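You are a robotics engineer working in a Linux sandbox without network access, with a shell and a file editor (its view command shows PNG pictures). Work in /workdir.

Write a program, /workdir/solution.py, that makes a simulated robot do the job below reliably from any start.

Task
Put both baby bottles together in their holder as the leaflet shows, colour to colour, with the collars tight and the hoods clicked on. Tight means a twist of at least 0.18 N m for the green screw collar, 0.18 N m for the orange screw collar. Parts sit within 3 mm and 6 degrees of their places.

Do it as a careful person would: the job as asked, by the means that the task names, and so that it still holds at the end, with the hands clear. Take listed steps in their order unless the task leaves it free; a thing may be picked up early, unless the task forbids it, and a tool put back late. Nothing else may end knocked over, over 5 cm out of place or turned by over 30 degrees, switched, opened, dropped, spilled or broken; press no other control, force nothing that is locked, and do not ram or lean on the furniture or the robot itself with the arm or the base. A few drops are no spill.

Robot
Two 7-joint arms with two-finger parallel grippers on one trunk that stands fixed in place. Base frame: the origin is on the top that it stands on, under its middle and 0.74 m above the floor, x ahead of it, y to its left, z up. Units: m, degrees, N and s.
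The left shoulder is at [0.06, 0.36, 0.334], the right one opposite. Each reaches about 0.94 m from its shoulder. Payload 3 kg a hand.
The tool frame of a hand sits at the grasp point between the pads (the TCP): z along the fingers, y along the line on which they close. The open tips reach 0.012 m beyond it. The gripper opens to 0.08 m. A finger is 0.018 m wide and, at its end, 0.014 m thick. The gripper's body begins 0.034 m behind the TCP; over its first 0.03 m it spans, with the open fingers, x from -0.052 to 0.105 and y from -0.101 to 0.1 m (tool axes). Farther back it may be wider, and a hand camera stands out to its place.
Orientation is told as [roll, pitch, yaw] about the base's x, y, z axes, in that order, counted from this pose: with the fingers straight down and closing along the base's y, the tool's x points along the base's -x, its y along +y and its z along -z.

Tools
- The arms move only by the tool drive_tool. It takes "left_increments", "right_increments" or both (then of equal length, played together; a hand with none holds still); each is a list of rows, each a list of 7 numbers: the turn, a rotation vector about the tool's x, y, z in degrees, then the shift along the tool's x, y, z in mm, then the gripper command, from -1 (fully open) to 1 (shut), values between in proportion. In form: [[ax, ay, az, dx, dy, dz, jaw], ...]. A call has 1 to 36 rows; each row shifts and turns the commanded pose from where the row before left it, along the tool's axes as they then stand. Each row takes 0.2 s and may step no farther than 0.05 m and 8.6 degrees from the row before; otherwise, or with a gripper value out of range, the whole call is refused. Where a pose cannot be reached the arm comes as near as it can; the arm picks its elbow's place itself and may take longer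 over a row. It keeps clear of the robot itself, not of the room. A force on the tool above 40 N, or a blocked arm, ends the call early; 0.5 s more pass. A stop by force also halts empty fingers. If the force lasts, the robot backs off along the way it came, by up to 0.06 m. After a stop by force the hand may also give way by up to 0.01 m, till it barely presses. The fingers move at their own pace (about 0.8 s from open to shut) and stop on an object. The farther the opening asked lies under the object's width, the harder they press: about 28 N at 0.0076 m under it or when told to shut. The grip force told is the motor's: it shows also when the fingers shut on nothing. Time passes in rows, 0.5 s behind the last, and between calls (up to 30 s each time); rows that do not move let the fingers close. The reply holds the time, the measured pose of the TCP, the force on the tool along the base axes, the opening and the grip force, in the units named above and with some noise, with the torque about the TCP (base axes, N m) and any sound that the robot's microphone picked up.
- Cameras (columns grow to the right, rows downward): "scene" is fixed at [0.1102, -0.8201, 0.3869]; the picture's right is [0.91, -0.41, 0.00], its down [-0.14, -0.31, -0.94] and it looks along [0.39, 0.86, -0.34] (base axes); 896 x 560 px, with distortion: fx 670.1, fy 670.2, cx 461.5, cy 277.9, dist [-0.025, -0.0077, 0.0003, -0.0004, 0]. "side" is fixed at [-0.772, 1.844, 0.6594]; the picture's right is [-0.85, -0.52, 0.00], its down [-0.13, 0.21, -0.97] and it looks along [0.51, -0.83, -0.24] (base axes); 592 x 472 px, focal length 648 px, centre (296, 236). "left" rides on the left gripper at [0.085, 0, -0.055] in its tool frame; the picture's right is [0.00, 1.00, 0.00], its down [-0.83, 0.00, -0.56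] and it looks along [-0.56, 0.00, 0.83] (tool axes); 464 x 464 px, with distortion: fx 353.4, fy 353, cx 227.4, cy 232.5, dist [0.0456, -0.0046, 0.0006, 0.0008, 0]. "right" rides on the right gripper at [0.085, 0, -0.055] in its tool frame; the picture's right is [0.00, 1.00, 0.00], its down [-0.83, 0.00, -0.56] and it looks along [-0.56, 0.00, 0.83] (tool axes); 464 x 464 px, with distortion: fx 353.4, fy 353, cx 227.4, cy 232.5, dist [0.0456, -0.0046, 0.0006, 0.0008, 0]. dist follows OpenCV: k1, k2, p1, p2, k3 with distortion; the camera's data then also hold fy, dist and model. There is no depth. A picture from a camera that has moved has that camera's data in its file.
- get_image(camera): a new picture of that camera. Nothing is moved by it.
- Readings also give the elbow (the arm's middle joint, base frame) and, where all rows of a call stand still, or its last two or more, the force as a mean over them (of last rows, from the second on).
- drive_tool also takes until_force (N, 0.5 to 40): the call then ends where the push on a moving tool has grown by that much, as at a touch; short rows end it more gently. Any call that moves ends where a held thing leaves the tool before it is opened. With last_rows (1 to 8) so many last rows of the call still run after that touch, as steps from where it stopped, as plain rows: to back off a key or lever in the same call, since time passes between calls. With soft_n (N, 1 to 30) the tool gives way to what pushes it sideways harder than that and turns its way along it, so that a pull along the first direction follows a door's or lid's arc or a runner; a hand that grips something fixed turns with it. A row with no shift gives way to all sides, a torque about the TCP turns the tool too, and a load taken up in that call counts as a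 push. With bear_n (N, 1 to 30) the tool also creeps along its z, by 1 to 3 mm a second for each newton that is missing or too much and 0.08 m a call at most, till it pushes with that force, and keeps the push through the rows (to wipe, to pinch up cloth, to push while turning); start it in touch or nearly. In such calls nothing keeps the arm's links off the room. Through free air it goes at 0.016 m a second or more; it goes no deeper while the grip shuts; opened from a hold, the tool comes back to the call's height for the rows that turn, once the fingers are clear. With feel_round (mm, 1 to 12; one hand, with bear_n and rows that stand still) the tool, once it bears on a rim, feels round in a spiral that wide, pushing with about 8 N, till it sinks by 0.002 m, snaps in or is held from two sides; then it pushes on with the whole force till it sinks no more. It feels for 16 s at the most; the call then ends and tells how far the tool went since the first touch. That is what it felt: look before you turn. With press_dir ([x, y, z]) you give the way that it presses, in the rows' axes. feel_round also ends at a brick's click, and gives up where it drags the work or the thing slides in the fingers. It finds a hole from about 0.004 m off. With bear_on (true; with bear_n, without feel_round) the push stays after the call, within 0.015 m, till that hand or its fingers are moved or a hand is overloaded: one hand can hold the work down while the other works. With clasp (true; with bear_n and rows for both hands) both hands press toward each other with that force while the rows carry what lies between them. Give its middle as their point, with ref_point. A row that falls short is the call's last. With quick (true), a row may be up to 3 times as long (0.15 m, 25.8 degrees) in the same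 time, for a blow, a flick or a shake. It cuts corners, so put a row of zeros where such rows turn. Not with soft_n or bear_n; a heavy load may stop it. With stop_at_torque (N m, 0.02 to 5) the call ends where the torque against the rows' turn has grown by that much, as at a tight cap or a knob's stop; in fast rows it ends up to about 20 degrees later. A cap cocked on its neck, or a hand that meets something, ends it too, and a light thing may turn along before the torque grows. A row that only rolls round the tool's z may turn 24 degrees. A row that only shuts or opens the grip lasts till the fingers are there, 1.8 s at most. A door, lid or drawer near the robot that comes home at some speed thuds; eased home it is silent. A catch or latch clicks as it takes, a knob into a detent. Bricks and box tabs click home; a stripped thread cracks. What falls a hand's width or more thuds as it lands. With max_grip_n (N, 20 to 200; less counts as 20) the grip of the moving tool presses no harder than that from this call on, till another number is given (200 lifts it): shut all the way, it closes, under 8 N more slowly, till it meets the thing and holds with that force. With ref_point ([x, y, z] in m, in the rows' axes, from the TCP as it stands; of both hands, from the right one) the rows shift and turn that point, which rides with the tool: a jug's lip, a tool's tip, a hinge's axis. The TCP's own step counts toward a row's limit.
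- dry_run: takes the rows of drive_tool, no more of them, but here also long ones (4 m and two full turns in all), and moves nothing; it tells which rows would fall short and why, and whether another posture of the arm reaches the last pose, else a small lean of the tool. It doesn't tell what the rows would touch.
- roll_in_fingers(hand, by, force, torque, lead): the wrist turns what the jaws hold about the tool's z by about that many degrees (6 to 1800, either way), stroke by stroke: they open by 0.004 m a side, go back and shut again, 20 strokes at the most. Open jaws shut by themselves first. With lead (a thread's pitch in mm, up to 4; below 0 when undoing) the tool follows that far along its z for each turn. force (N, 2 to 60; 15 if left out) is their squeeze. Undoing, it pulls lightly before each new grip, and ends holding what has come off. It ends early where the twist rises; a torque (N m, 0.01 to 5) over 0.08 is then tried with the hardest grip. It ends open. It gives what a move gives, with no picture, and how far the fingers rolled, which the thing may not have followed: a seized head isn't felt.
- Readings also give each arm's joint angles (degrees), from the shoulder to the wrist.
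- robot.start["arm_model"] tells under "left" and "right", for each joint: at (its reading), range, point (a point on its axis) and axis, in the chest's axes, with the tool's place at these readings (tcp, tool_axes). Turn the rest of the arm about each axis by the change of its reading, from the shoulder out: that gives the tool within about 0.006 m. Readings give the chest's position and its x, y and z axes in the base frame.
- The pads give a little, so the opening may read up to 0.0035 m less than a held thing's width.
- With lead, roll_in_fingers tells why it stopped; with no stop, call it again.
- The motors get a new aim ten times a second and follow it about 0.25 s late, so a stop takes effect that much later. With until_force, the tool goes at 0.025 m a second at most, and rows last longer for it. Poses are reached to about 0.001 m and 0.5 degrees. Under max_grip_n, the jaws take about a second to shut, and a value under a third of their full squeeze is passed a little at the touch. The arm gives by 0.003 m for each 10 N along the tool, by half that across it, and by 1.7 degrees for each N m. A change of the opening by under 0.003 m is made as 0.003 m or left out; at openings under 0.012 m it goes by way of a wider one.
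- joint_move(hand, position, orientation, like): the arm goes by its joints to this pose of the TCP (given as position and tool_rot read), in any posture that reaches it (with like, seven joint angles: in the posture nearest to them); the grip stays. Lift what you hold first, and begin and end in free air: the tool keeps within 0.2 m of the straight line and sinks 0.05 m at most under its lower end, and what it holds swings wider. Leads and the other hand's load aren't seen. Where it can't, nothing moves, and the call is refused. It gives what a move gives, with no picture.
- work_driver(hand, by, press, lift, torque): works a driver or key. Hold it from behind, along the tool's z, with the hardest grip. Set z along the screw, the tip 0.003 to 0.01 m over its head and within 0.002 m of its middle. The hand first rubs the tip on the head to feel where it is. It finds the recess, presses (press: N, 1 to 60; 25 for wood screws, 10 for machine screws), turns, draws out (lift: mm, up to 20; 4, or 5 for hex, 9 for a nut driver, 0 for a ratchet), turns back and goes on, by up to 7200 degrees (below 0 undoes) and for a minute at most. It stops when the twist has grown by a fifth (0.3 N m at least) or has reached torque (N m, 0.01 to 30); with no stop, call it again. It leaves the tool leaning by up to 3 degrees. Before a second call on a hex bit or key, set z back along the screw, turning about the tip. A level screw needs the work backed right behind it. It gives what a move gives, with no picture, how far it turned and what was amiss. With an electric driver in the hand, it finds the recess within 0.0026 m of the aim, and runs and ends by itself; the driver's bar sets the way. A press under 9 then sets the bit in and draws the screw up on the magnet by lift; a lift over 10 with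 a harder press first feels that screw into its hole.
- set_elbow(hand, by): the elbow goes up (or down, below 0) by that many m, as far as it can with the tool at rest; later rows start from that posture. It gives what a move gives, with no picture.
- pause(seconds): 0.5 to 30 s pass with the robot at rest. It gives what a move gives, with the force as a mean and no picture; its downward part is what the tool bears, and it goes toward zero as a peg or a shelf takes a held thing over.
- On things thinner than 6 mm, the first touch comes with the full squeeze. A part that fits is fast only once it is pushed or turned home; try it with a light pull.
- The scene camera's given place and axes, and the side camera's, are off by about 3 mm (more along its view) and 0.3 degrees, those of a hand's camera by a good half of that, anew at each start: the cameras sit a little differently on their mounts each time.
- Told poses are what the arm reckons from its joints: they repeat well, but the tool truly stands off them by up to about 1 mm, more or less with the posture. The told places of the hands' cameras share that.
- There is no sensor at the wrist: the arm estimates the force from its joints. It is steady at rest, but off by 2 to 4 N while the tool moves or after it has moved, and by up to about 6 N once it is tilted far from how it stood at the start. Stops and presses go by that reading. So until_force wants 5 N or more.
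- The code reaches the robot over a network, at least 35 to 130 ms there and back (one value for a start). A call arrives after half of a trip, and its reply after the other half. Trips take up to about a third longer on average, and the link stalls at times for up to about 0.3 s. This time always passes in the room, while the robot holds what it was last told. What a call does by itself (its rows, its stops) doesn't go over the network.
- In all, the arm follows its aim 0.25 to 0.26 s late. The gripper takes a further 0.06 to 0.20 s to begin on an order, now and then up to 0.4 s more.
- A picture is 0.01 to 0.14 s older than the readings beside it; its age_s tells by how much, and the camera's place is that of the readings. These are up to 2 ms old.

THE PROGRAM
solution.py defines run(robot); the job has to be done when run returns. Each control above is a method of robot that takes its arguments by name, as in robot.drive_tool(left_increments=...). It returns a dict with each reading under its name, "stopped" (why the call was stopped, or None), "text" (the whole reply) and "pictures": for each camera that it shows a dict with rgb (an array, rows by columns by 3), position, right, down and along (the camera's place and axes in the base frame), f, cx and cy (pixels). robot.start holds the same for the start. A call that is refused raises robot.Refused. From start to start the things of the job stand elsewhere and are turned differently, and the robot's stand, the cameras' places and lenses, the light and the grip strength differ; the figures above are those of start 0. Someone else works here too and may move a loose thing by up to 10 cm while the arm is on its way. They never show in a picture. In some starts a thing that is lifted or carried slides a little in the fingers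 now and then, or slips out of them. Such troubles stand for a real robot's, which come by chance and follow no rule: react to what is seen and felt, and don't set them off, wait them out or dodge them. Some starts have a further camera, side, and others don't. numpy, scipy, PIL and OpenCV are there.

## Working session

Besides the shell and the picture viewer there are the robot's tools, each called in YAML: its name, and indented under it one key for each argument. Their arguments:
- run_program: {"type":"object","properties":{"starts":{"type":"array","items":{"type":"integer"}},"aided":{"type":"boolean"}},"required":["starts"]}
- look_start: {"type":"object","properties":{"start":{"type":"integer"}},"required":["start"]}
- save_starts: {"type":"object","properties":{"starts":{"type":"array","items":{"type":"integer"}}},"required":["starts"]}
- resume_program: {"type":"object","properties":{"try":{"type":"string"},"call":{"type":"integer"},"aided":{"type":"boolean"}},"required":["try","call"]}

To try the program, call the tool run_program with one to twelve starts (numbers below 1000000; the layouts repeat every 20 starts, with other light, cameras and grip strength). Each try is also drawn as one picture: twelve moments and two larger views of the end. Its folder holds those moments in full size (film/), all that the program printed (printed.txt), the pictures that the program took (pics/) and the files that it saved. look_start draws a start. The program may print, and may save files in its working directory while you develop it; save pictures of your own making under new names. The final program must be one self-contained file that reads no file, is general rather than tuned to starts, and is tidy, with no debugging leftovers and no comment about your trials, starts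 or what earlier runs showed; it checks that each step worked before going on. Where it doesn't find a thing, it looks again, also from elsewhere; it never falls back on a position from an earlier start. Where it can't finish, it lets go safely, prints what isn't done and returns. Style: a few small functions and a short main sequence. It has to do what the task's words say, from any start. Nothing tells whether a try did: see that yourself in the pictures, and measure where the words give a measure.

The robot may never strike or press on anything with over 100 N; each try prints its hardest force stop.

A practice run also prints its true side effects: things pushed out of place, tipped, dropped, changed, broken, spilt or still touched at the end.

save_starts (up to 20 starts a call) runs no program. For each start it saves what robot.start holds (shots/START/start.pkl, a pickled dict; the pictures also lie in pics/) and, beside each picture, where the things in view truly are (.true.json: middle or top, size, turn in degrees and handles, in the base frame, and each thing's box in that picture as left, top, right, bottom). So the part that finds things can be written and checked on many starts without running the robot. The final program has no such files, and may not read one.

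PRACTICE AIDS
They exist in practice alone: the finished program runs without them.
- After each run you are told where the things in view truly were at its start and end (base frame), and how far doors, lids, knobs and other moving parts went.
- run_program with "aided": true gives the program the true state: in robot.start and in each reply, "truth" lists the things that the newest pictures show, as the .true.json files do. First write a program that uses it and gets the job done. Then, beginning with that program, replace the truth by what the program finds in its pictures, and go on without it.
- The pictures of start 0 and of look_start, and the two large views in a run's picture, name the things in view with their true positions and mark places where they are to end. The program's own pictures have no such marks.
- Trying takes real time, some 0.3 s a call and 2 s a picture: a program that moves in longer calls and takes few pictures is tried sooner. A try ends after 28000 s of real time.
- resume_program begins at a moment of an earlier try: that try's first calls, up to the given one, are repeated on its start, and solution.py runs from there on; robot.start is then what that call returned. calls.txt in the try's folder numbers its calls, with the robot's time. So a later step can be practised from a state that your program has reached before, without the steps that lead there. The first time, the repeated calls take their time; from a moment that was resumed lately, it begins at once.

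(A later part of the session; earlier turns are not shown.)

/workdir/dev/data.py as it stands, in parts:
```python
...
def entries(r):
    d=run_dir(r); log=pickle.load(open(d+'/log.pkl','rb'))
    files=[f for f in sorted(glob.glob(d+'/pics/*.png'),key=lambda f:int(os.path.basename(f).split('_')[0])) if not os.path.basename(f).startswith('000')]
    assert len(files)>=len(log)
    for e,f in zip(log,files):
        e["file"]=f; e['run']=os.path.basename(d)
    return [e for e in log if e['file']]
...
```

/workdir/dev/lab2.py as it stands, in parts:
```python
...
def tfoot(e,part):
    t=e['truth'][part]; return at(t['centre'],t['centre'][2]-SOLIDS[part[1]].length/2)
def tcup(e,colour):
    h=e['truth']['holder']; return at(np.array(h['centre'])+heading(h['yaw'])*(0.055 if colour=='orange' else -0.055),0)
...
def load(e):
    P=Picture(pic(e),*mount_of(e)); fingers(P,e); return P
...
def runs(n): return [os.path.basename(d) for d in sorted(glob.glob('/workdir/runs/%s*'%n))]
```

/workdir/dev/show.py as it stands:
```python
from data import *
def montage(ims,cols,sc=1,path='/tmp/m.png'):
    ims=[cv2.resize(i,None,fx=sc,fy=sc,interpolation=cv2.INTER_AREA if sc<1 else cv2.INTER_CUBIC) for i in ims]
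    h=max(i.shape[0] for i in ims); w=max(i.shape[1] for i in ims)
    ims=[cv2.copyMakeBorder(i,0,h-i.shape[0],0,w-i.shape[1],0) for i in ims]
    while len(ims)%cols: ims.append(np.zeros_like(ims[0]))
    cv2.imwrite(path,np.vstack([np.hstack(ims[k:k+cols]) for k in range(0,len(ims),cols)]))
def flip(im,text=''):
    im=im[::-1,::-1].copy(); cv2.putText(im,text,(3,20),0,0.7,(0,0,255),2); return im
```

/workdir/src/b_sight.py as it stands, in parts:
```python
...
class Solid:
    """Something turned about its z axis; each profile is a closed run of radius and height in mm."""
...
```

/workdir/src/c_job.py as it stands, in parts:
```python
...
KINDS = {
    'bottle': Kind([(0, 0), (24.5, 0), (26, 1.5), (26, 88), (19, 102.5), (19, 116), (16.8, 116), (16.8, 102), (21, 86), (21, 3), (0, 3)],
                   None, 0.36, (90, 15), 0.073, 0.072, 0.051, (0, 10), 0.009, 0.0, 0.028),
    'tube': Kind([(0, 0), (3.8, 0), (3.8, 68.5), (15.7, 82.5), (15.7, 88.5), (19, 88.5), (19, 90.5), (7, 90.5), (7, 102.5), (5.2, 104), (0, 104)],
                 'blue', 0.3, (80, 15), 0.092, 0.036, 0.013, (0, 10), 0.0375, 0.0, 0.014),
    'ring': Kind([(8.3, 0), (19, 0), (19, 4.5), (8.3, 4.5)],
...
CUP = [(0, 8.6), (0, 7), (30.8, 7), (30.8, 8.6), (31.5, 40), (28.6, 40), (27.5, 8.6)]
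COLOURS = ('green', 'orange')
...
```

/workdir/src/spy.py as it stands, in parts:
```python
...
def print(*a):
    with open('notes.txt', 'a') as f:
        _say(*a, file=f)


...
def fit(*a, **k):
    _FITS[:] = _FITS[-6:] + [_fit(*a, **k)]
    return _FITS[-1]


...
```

```bash
cd /workdir && cat src/spy.py; cat dev/drops.sh; cat dev/ed.py; ls; ls runs 2>/dev/null | tail -5
```

```text
# ================================================================ practice only
import pickle as _pickle, time as _time
NAMES = {'bottle': 'baby bottle', 'tube': 'vent tube', 'ring': 'vent ring', 'teat': 'bottle teat', 'collar': 'screw collar', 'hood': 'teat hood'}
_SPY, _JOB, _DROPS, _DROP_RATE = [], [], {}, 0.0
_say = print


def print(*a):
    with open('notes.txt', 'a') as f:
        _say(*a, file=f)


def note(*what):
    spy = _SPY[0]
    print('%d t%.0f' % (spy.calls, spy.t), *[np.round(w, 4) if isinstance(w, np.ndarray) else w for w in what])


def _kind(t):
    n = t['name']
    for k, v in NAMES.items():
        if n.endswith(v):
            return k
    return 'holder' if 'holder' in n else n.split()[0] + 'tray' if 'bottle tray' in n else None


class Spy:
    def __init__(self, robot):
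        self._r, self.start, self.Refused = robot, robot.start, robot.Refused
        self.calls, self.t, self.last, self.log, self.label, self.known, self.rel = 0, 0, robot.start, [], None, {}, {}
        self.wall, self.moves = [], 0
        _SPY[:] = [self]
        self.track(robot.start)

    def __getattr__(self, name):
        def call(**kw):
            w0 = _time.time()
            r = getattr(self._r, name)(**kw)
            self.wall.append((name, w0, _time.time() - w0, r.get('t', self.t) - self.t))
            self.calls += 1
            if 'left_position' in r:
                self.last, self.t = r, r['t']
            if r.get('stopped') and 'until_force' not in kw or 'left the tool' in str(r.get('stopped')):
                print('%d   stop:' % self.calls, r['stopped'][:90])
            if r.get('heard'):
                print('%d   heard:' % self.calls, r['heard'])
            self.track(r)
            if name == 'get_image':
                pic = r['pictures'][kw['camera']]
                arm = _JOB[0].arms[kw['camera'] == 'right'] if _JOB and kw['camera'] != 'scene' else None
                self.log.append(dict(**(dict(mount=arm.mount, white=arm.white, load=tuple(arm.load[:3]) if arm.load else None, cups=dict(_JOB[0].cups), loose={k: v and tuple(v[:3]) for k, v in _JOB[0].loose.items()}, strayed=set(_JOB[0].strayed), trays=dict(_JOB[0].trays), fitted={c: dict(v) for c, v in _JOB[0].fitted.items()}) if arm else {}), call=self.calls, label=self.label, camera=kw['camera'], pic={k: v for k, v in pic.items() if k != 'rgb'},
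                                     truth={k: dict(v) for k, v in self.known.items()}, seen=list(self.seen),
                                     arm={k: v for k, v in self.last.items() if k.startswith(('left', 'right'))}))
            return r
        return call

    def track(self, r):
        self.seen = []
        for t in r.get('truth', []):
            k = _kind(t)
            if k is None:
                if 'leaflet' in t['name']:
                    self.known['leaflet'] = t
                continue
            if k in NAMES:
                colour = t['name'].split()[0]
                if colour not in COLOURS:
                    olds = [(np.linalg.norm(np.subtract(self.known[c, k]['centre'], t['centre'])), c) for c in COLOURS if (c, k) in self.known]
                    colour = 'green' if t['centre'][1] > 0.03 else 'orange'
                    if len(olds) == 2 and any(np.linalg.norm(np.subtract(self.known[c, k]['centre'], t['centre'])) < 0.004 for c in COLOURS):
                        colour = min(olds)[1]
                    elif len(olds) == 2 and self.label and self.label[1] and self.label[1][1] == k:
                        colour = self.label[1][0]
                    elif len(olds) == 2 or (olds and (colour, k) in self.known):
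                        colour = min(olds)[1]
                        for c, hand in zip(COLOURS, ('left', 'right')):
                            if self.rel.get(hand, (None,))[0] == (c, k) and np.linalg.norm(np.subtract(self.last[hand + '_position'], t['centre'])) < 0.08:
                                colour = c
                key = (colour, k)
            else:
                key = k
            old = self.known.get(key)
            self.known[key] = t
            self.seen.append(key)
            held = None
            for hand in ('left', 'right'):
                p = np.array(self.last[hand + '_position'])
                if k in NAMES and self.last[hand + '_grip_force'] > 3 and self.last[hand + '_width'] > 0.003 and apart(p, t['centre']) < 0.02 and abs(p[2] - t['centre'][2]) < 0.07 and (self.rel.get(hand, (key,))[0] == key):
                    held = hand
                    A = Rotation.from_euler('xyz', self.last[hand + '_tool_rot'], degrees=True).as_matrix() @ axes_of(0, 0)
                    rel = A.T @ (np.array(t['centre']) - p) * 1000
                    was = self.rel.get(hand)
                    if was is None or np.linalg.norm(rel - was[1]) > 1.6 or abs(t['tilt'] - was[2]) > 2:
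                        if was is not None:
                            print('%d   SLID' % self.calls, key, np.round(rel - was[1], 1), 'tilt', t['tilt'], 'z', p[2])
                        self.rel[hand] = (key, rel, t['tilt'])
            if not held and old and not (self.label and self.label[0] in ('lower', 'carry') and self.label[1] == key) and (np.linalg.norm(np.subtract(old['centre'], t['centre'])) > 0.004 or abs(old['tilt'] - t['tilt']) > 3):
                self.moves += 1
                near = min(np.linalg.norm(np.subtract(self.last[h + '_position'], old['centre'])) for h in ('left', 'right'))
                if self.moves < 25 and not (self.label and self.label[0] == 'tighten' and t['tilt'] < 7 and apart(old['centre'], t['centre']) < 0.015): print('%d   moved' % self.calls, key, old['centre'], '->', t['centre'], 'tilt', t['tilt'], 'hand at %.3f' % near)
        for hand in ('left', 'right'):
            if self.last[hand + '_grip_force'] < 3:
                self.rel.pop(hand, None)

    def close(self):
        _pickle.dump(self.log, open('log.pkl', 'wb'))
        _pickle.dump(self.wall, open('wall.pkl', 'wb'))
        if self.known:
            self.get_image(camera='scene')
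            for c in COLOURS:
                cup = true_cup(c)
                print('END', c, [(k, round(apart(self.known[c, k]['centre'], cup) * 1000), round(float(true_foot((c, k))[2] - _SEATS[k]) * 1000, 1), self.known[c, k]['tilt']) for k in NAMES if (c, k) in self.known])


_SEATS = {'bottle': 0.009, 'tube': 0.037, 'ring': 0.1275, 'teat': 0.132, 'collar': 0.112, 'hood': 0.1275}


def true_foot(part):
    t = _SPY[0].known[part]
    return at(t['centre'], t['centre'][2] - SOLIDS[part[1]].length / 2)


def true_cup(colour):
    h = _SPY[0].known['holder']
    return at(np.array(h['centre']) + heading(h['yaw']) * (0.055 if colour == 'orange' else -0.055), 0)


def _mm(v):
    return np.round(np.array(v) * 1000, 1)


def _wrap(name, after=None, label=None):
    inner = globals()[name]

    def outer(*a, **k):
        spy = _SPY[0]
        was = spy.label
        if label:
            spy.label = (name, label(*a))
        try:
            r = inner(*a, **k)
        except Trouble as t:
            if not getattr(t, 'told', 0):
                t.told = 1
                note('!!', type(t).__name__, 'in', name, spy.label, str(t)[:80])
            raise
        finally:
            spy.label = was
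        if after:
            try:
                after(r, *a)
            except Exception as x:
                note('(log)', name, repr(x))
        return r
    outer.__name__ = name
    globals()[name] = outer
    STEPS[:] = [(outer if s is inner else s, n) for s, n in STEPS]


_init = Job.__init__
Job.__init__ = lambda self, robot: (_JOB.append(self), _init(self, robot))[1]
_FITS = []
_fit = fit


def fit(*a, **k):
    _FITS[:] = _FITS[-6:] + [_fit(*a, **k)]
    return _FITS[-1]


def _has(part):
    return part in _SPY[0].known


def _seated(r, job, arm, part, seat):
    s = _FITS[-1]
    note('seated' if r else '!! NOT seated', part, 'dz', _mm(s.foot[2] - seat), 'tilt %.1f' % np.degrees(np.arccos(s.axis[2])), 'off', _mm(apart(s.foot, _FITS[-2].foot)),
         'score %.2f tint %.2f' % (s.score, tinted(s, KINDS[part[1]].tint or part[0])), *(['err', _mm(s.foot - true_foot(part)), 'true tilt', _SPY[0].known[part]['tilt']] if _has(part) else []))


def _told(job, part):
    s = job.loose[part]
    middle = s.foot + s.axis * SOLIDS[part[1]].length / 2
    t = _SPY[0].known.get(part)
    return [middle, 'tilt %.0f to %.0f score %.2f' % (angle(s.axis, UP), bearing(s.axis), s.score), *(['err', _mm(middle - t['centre']), 'true tilt', t['tilt']] if t else [])]


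def _load(r, arm, picture):
    s, part = max(_FITS[-(1 if arm.load.part[1] in ('bottle', 'teat') else 5):], key=lambda s: s.score), arm.load.part
    note(' load', part, 'slid', _mm(r - arm.axes @ arm.load.hang), 'tilt %.1f score %.2f' % (np.degrees(np.arccos(s.axis[2])), s.score), *(['err', _mm(picture.tool + r - true_foot(part))] if _has(part) else []))


def _stack(r, job, arm, picture, colour):
    top = (colour, list(job.fitted[colour])[-1]) if job.fitted[colour] else None
    note(' stack', colour, 'score %.2f' % _FITS[-1].score, *(['err', _mm((r - (true_foot(top) if top else true_cup(colour)))[:2])] if _SPY[0].known else []))


_wrap('survey', lambda r, job: note('survey', [(_mm(a.mount[:3]), a.white.round(2)) for a in job.arms], 'leaflet', round(job.fixtures[-325][0] - 0.015, 3), *([round(_SPY[0].known['leaflet']['centre'][0] - 0.097, 3), 'worst', max(_mm(apart(f.foot, true_foot(p))) for p, f in job.loose.items() if _has(p))] if _SPY[0].known else [])))
_wrap('set_up_camera', label=lambda *a: None)
_wrap('find_set', label=lambda *a: None)
_wrap('find_stacks', label=lambda *a: None)
_wrap('find_part', lambda r, job, arm, part, near: note('found again', part, *_told(job, part)), lambda job, arm, part, near: part)
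_wrap('fetch', lambda r, job, arm, part: note('fetched', part, 'w', arm.read('width'), 'hang', _mm(arm.load.hang), 'yaw', round(arm.yaw), 'lean', round(arm.pose.lean), 'upright at', round(arm.load.lean), arm.load.tries), lambda job, arm, part: part)
_wrap('carry', label=lambda job, arm: arm.load.part)
_wrap('see_load', _load)
_wrap('see_stack', _stack)
_wrap('lower', label=lambda job, arm, aim: arm.load.part)
_wrap('see_seated', _seated, lambda job, arm, part, seat: part)
_wrap('set_down', lambda r, job, arm: note('set down', _SPY[0].label and _SPY[0].label[1], arm.place, 'lean', round(arm.pose.lean)))
_wrap('follow', lambda r, job, arm, part, wide: note(' follow', *_told(job, part)) if part in job.strayed else None)
_wrap('spot_on_stack', lambda r, job, picture, part: note('on stack', part, r and (r.foot, round(angle(r.axis, UP)), round(r.score, 2))))
_wrap('put_on', label=lambda job, arm, part: part)
_wrap('plan_hold', lambda r, job, colour: note('hold', r[0].name, r[1][0].yaw))
_wrap('tighten', label=lambda job, arm, part: part)
_wrap('click', label=lambda job, arm, part: part)
_wrap('twist')
_wrap('nudge', lambda r, job, arm, part: note('NUDGED', part), lambda job, arm, part: part)
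_drive = Arm.drive


def _logged(self, rows, **o):
    spy = _SPY[0]
    other = 'left' if self.name == 'right' else 'right'
    before, p0 = self.reply[other + '_torque'][2], self.place
    if self.load and spy.label and spy.label[0] == 'carry' and self.load.part in _DROPS and not o:
        share = _DROPS.pop(self.load.part)
        k = int(share * (len(rows) - 1))
        if k:
            _drive(self, rows[:k])
        note('FORCED DROP', self.load.part, self.place)
        self.set_jaws(float(self.read('width')) + 0.006 if self.load.part[1] != 'teat' else 0.034)
        rows = [row[:6] + [self.jaw] for row in rows[k:k + 5]]
    r = _drive(self, rows, **o)
    if o.get('max_grip_n') == 28:
        k = spy.known.get(spy.label[1])
        note('  stroke w', self.read('width'), 'T %.2f H %.2f' % (self.read('torque')[2], before - self.reply[other + '_torque'][2]), 'F', self.read('ft_force'), 'd', _mm(self.place - p0), *([k['centre'][2], (k['yaw'] - spy.known[spy.label[1][0], 'bottle']['yaw']) % 360, k['tilt']] if k else []))
    elif not r:
        note('  touch', self.place, self.read('ft_force'))
    return r


Arm.drive = _logged
_run = run


def run(robot):
    spy = Spy(robot)
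    dice = np.random.default_rng(int(abs(robot.start['right_position'][0] * 1e4 + robot.start['left_position'][1] * 1e7)))
    _DROPS.update({(c, n): dice.random() for c in COLOURS for n in KINDS if dice.random() < _DROP_RATE})
    try:
        _run(spy)
    except Exception:
        import traceback
        print(traceback.format_exc())
        _say(traceback.format_exc()[-600:])
    finally:
        spy.close()
        _say(''.join(l for l in open('notes.txt') if 'Stopped' in l)[:100])
#!/bin/bash
# compact story of every setback
for d in /workdir/runs/$1_start*; do s=${d##*start}; python3 - $d/notes.txt $s ${2:-400} <<'P'
import sys,re
out=[];end=[]
short={'the part was not where it had been':'moved','the part slipped out':'slip','the part does not sit right':None,'the part does not stay upright':None,'the grip missed':'MISS','no clear way for the hand':'NOWAY','the arm fell short':'SHORT','the fingers met something':'MET'}
last=None
for l in open(sys.argv[1]):
    l=l.strip().replace("'","")
    n=l.split()[0] if l else ''
    if m:=re.search(r'FORCED DROP \((\w)\w+, (\w+)',l): out.append('\n  %s DROP %s-%s:'%(n,m[1],m[2])); last=m[2]
    elif m:=re.search(r'found again .* tilt (\d+) to .*score ([\d.]+)(?: err \[(.*?)\] true tilt (\d+))?',l):
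        e=sum(float(x)**2 for x in m[3].split())**.5 if m[3] else 0
        out.append('found(%s/%s %s%s)'%(m[1],m[4],m[2],' ERR%d'%e if e>10 else ''))
    elif m:=re.search(r'!! (\w+) in (\w+) (?:\(\w+, \((\w)\w+, (\w+)\)\)|\S+) (.*)',l):
        w=short.get(m[5],'%s:%s'%(m[2],m[5][:60]))
        if m[4]!=last: out.append('\n  %s %s-%s:'%(n,m[3],m[4])); last=m[4]
        if w: out.append(w if w in('moved','slip') else w+'@'+n)
    elif m:=re.search(r'on stack \(.*?\) (.*)',l):
        if m[1]!='None': out.append('askew@'+n)
    elif (m:=re.search(r'fetched \(\w+, (\w+)\).* lean (\S+) upright at (\S+)',l)) and m[1]==last: out.append('got(%s>%s)'%(m[2],m[3]))
    elif 'NUDGED' in l: out.append('nudged@'+n)
    elif m:=re.search(r'set down .* lean (\S+)',l): out.append('down(%s)'%m[1])
    elif (m:=re.search(r't\d+ seated \(\w+, (\w+)',l)) and m[1]==last: out.append('OK'); last=None
    elif l.startswith('END'): end+=[(l.split()[1],)+p for p in eval(re.sub(r'\((\w+),',r'("\1",',l[l.index('['):])) if p[1]>4 or abs(p[2])>1 or p[3]>1]
    elif 'Error' in l or 'Stopped' in l: out.append('\n  '+l[:80])
print('S'+sys.argv[2],'\n'.join(x[:int(sys.argv[3])] for x in ' '.join(out).split('\n')),'\n  END',end[:2] or 'ok')
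P
done
class F:
    def __init__(s,name): s.p='/workdir/src/'+name; s.t=open(s.p).read()
    def sub(s,old,new):
        assert s.t.count(old)==1,(s.t.count(old),old)
        s.t=s.t.replace(old,new); return s
    def block(s,start,end,new):
        a=s.t.index(start); b=s.t.index(end,a+1); s.t=s.t[:a]+new+s.t[b:]; return s
    def save(s): open(s.p,'w').write(s.t)
dev
pics
runs
shots
solution.py
src
src_v0
src_v1
src_v2
start0
032_start36
032_start37
032_start38
032_start39
032_start40
```

View /workdir/start0/pics/000_scene.png

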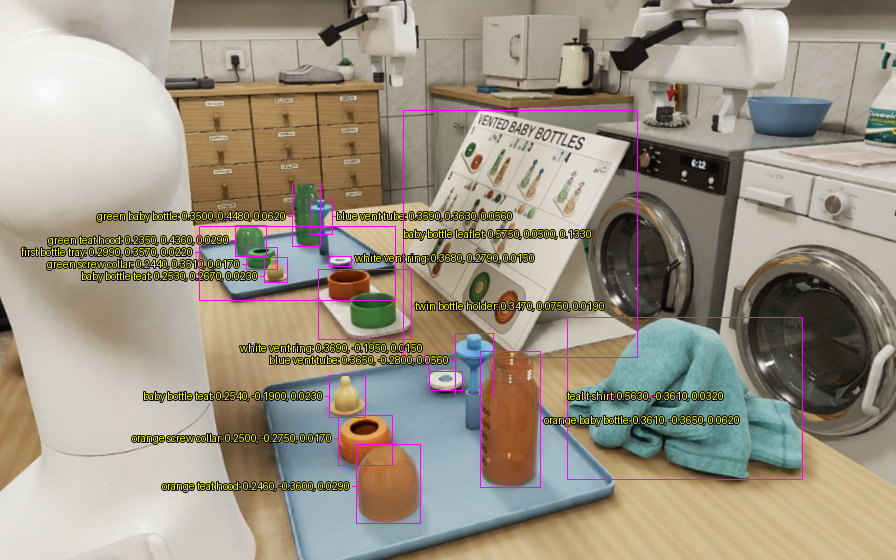

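```bash
cd /workdir && cat dev/off1.py; python3 dev/off1.py 032; ls runs/032_start40 | head -20; ls runs/032_start40/pics | wc -l; cat dev/lab2.py | head -60
```

```text
from lab2 import *
import sys
A=[]
for r in sum((runs(x) for x in sys.argv[1:]),[]):
    es=entries(r); row=[]
    for c in COLOURS:
        def off(e,n): return (tfoot(e,(c,n))-tcup(e,c))[:2]*1000
        pre=[e for e in es if e['label'] and e['label'][0]=='see_seated' and e['label'][1]==(c,'collar')]
        first=[e for e in es if e['label'] and e['label'][0]=='see_seated' and e['label'][1]==(c,'bottle')]
        if len(pre)<2: continue
        e=es[-1]; b=off(e,'bottle')
        A.append([np.hypot(*off(first[-1],'bottle')),np.hypot(*off(pre[0],'bottle')),np.hypot(*off(pre[-1],'bottle')),np.hypot(*b)]+[np.hypot(*(off(e,n)-b)) for n in list(KINDS)[1:]]+[np.hypot(*off(e,n)) for n in list(KINDS)[1:]])
A=np.array(A); np.set_printoptions(linewidth=200)
print('placed pre-tight post-tight end | rel. to bottle: tube ring teat collar hood | rel. to cup'); print(len(A)); print(np.percentile(A,[50,90,100],axis=0).round(1))
placed pre-tight post-tight end | rel. to bottle: tube ring teat collar hood | rel. to cup
20
[[0.7 1.5 1.2 1.3 1.  1.  1.  0.  0.  1.4 1.4 1.4 1.3 1.3]
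 [2.1 2.5 2.3 2.3 1.4 1.4 1.  0.  0.  2.3 3.2 2.2 2.3 2.3]
 [2.7 2.7 2.6 3.3 2.  1.4 1.  0.  0.  4.7 4.7 3.3 3.3 3.3]]
calls.txt
film
film.png
log.pkl
notes.txt
pics
printed.txt
solution.py
wall.pkl
172
from show import *
import time,re
exec(open('/workdir/src/a_body.py').read()+open('/workdir/src/b_sight.py').read()+open('/workdir/src/c_job.py').read())
def tfoot(e,part):
    t=e['truth'][part]; return at(t['centre'],t['centre'][2]-SOLIDS[part[1]].length/2)
def tcup(e,colour):
    h=e['truth']['holder']; return at(np.array(h['centre'])+heading(h['yaw'])*(0.055 if colour=='orange' else -0.055),0)
def fingers(P,e):
    p,A=tool(e); half=e['arm'][e['camera']+'_width']/2; P.tool=p
    for s in (1,-1):
        P.cover(p+(np.vstack([block((-0.01,0.01),(half-0.001,half+0.016),(-0.013,0.0),1),block((-0.012,0.012),(half-0.001,half+0.03),(0.01,0.034),1)])*[1,s,1])@A.T)
_M={}
def mount_of(e):
    if 'mount' in e: return e['mount'],e['white']
    key=e['run'],e['camera']; f='/tmp/mount_%s_%s.pkl'%key
    if key not in _M:
        if not os.path.exists(f):
            es=[x for x in entries(e['run']) if x['camera']==e['camera']][:4]
            Ps=[Picture(pic(x)) for x in es]
            for P,x in zip(Ps,es): fingers(P,x)
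            cups=[tcup(es[0],c) for c in COLOURS]
            plate=np.vstack([cup+around(0.04,np.arange(24)*np.pi/12,PLATE) for cup in cups]); col=sample(Ps[0].rgb,Ps[0].pixels(plate)[None])[0]
            w=np.median(col[col.min(axis=1)>=np.median(col.min(axis=1))],axis=0)
            pickle.dump((calibrate(Ps,Solid(CUP),cups)[0],w/w.mean()),open(f,'wb'))
        _M[key]=pickle.load(open(f,'rb'))
    return _M[key]
def load(e):
    P=Picture(pic(e),*mount_of(e)); fingers(P,e); return P
def draw(P,solid,s,sc=1,im=None,col=(255,0,255)):
    if im is None:
        im=np.clip(P.rgb*(0.8+0.2*P.free[...,None]),0,255).astype(np.uint8)[:,:,::-1].copy(); im=cv2.resize(im,None,fx=sc,fy=sc,interpolation=cv2.INTER_CUBIC)
    pts=P.outline(solid,s.foot,s.axis)[0]
    for u in (P.pixels(s.foot+pts)+0.5)*sc-0.5: cv2.circle(im,tuple(np.int32(u*16)),12,col,-1,cv2.LINE_AA,4)
    return im
def runs(n): return [os.path.basename(d) for d in sorted(glob.glob('/workdir/runs/%s*'%n))]
```

```bash
cd /workdir/dev && cat > off2.py <<'E'
from lab2 import *
import sys
np.set_printoptions(linewidth=200,suppress=True)
for r in runs(sys.argv[1]):
    es=entries(r)
    for c in COLOURS:
        row=[]
        for name,pick in (('bottle',0),('tube',0),('teat',0),('collar',0),('collar',-1),('hood',0),('hood',-1)):
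            e=[e for e in es if e['label'] and e['label'][0]=='see_seated' and e['label'][1]==(c,name)][pick]
            P=load(e)
            prof=[np.array(CUP)]+[np.add(KINDS[n].profile,(0,z*1000)) for n,z in e['fitted'][c].items()]
            cup=fit(P,Solid(*prof[1:],prof[0],shown=1),e['cups'][c],(0.002,0.002,0))
            b=fit(P,Solid(prof[0],*prof[1:],shown=len(prof)-1),e['cups'][c],(0.002,0.002,0))
            d=(b.foot-cup.foot)[:2]*1000; t=(tfoot(e,(c,'bottle'))-tcup(e,c))[:2]*1000
            row.append('%4.1f %4.1f|%4.1f %4.1f s%.2f'%(*d,*t,cup.score))
        print(r[-2:],c[0],'  '.join(row))
E
time python3 off2.py 032
```

```text
31 g  0.2 -1.1|-1.1 -0.7 s0.64  -0.4  0.0|-1.1 -0.7 s0.62  -0.8  1.6|-1.1 -0.7 s0.65   0.1  0.0|-1.1  0.3 s0.63   0.7  0.7|-1.1 -0.7 s0.64  -4.5  4.6|-1.1 -0.7 s0.62   1.2 -0.8|-0.1 -0.7 s0.63
31 o -0.5  0.1| 0.1  0.7 s0.65  -0.0  0.2| 0.1  0.7 s0.64  -0.9  0.3| 0.1  0.7 s0.63   0.0  0.6| 0.1  0.7 s0.61   0.8 -0.9| 1.1  0.7 s0.68   0.3 -0.0| 1.1  0.7 s0.56   0.5  0.3| 1.1  0.7 s0.61
32 g -0.5 -0.4|-0.4 -0.4 s0.68  -0.9  0.2|-1.4 -0.4 s0.65  -1.8  0.6|-1.4 -0.4 s0.65  -1.0 -0.5|-0.4 -1.4 s0.61   1.1  1.8| 0.6 -0.2 s0.64   0.6  0.1| 0.6 -1.2 s0.58   1.2 -0.4| 0.6 -1.2 s0.58
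32 o  0.6 -0.1|-0.6  0.4 s0.63   0.5  0.4|-0.6  0.4 s0.65   0.5 -0.3|-0.6  0.4 s0.57   1.5  0.7| 1.4  1.4 s0.60   1.3  0.3| 0.4  2.2 s0.71   0.9  1.4| 0.4  2.2 s0.74   0.8  1.5| 0.4  2.2 s0.69
33 g -0.4 -0.2|-2.4  1.2 s0.69  -0.4  0.2|-2.4  1.2 s0.69  -0.7  1.0|-2.4  1.2 s0.65  -0.7 -0.5|-2.4  0.2 s0.64  -0.1 -0.7|-2.4  0.2 s0.71  -0.8  0.0|-1.4  0.2 s0.63  -0.2 -0.6|-1.4  0.2 s0.70
33 o  0.5 -0.2| 0.4 -1.2 s0.72  -0.0 -0.8| 0.4 -1.2 s0.70  -0.9 -2.5| 0.4 -1.2 s0.68   1.4 -0.6| 1.4 -2.2 s0.68   1.2 -0.6| 1.4 -2.2 s0.70   1.1 -1.2| 2.4 -2.2 s0.67   1.4 -0.6| 2.4 -2.2 s0.70
34 g  0.1 -1.8|-1.3 -0.6 s0.61  -0.7 -1.0|-0.3 -0.6 s0.62  -0.9 -0.6|-0.3 -0.6 s0.64  -0.1 -0.9|-0.3  0.4 s0.81   0.4 -0.6|-0.3  0.4 s0.60  -0.1 -0.1|-1.3  0.4 s0.62   0.4 -0.4|-1.3  0.4 s0.58<string>:381: RuntimeWarning: Mean of empty slice.
numpy/_core/_methods.py:144: RuntimeWarning: invalid value encountered in scalar divide
  ret = ret.dtype.type(ret / rcount)
Traceback (most recent call last):
  File "/workdir/dev/off2.py", line 12, in <module>
    cup=fit(P,Solid(*prof[1:],prof[0],shown=1),e['cups'][c],(0.002,0.002,0))
  File "<string>", line 403, in fit
  File "<string>", line 385, in match
  File "<string>", line 322, in sample
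cv2.error: OpenCV(4.12.0) /io/opencv/modules/imgproc/src/imgwarp.cpp:1703: error: (-215:Assertion failed) !_map1.empty() in function 'remap'


real	0m6.940s
user	0m7.129s
sys	0m0.276s
```

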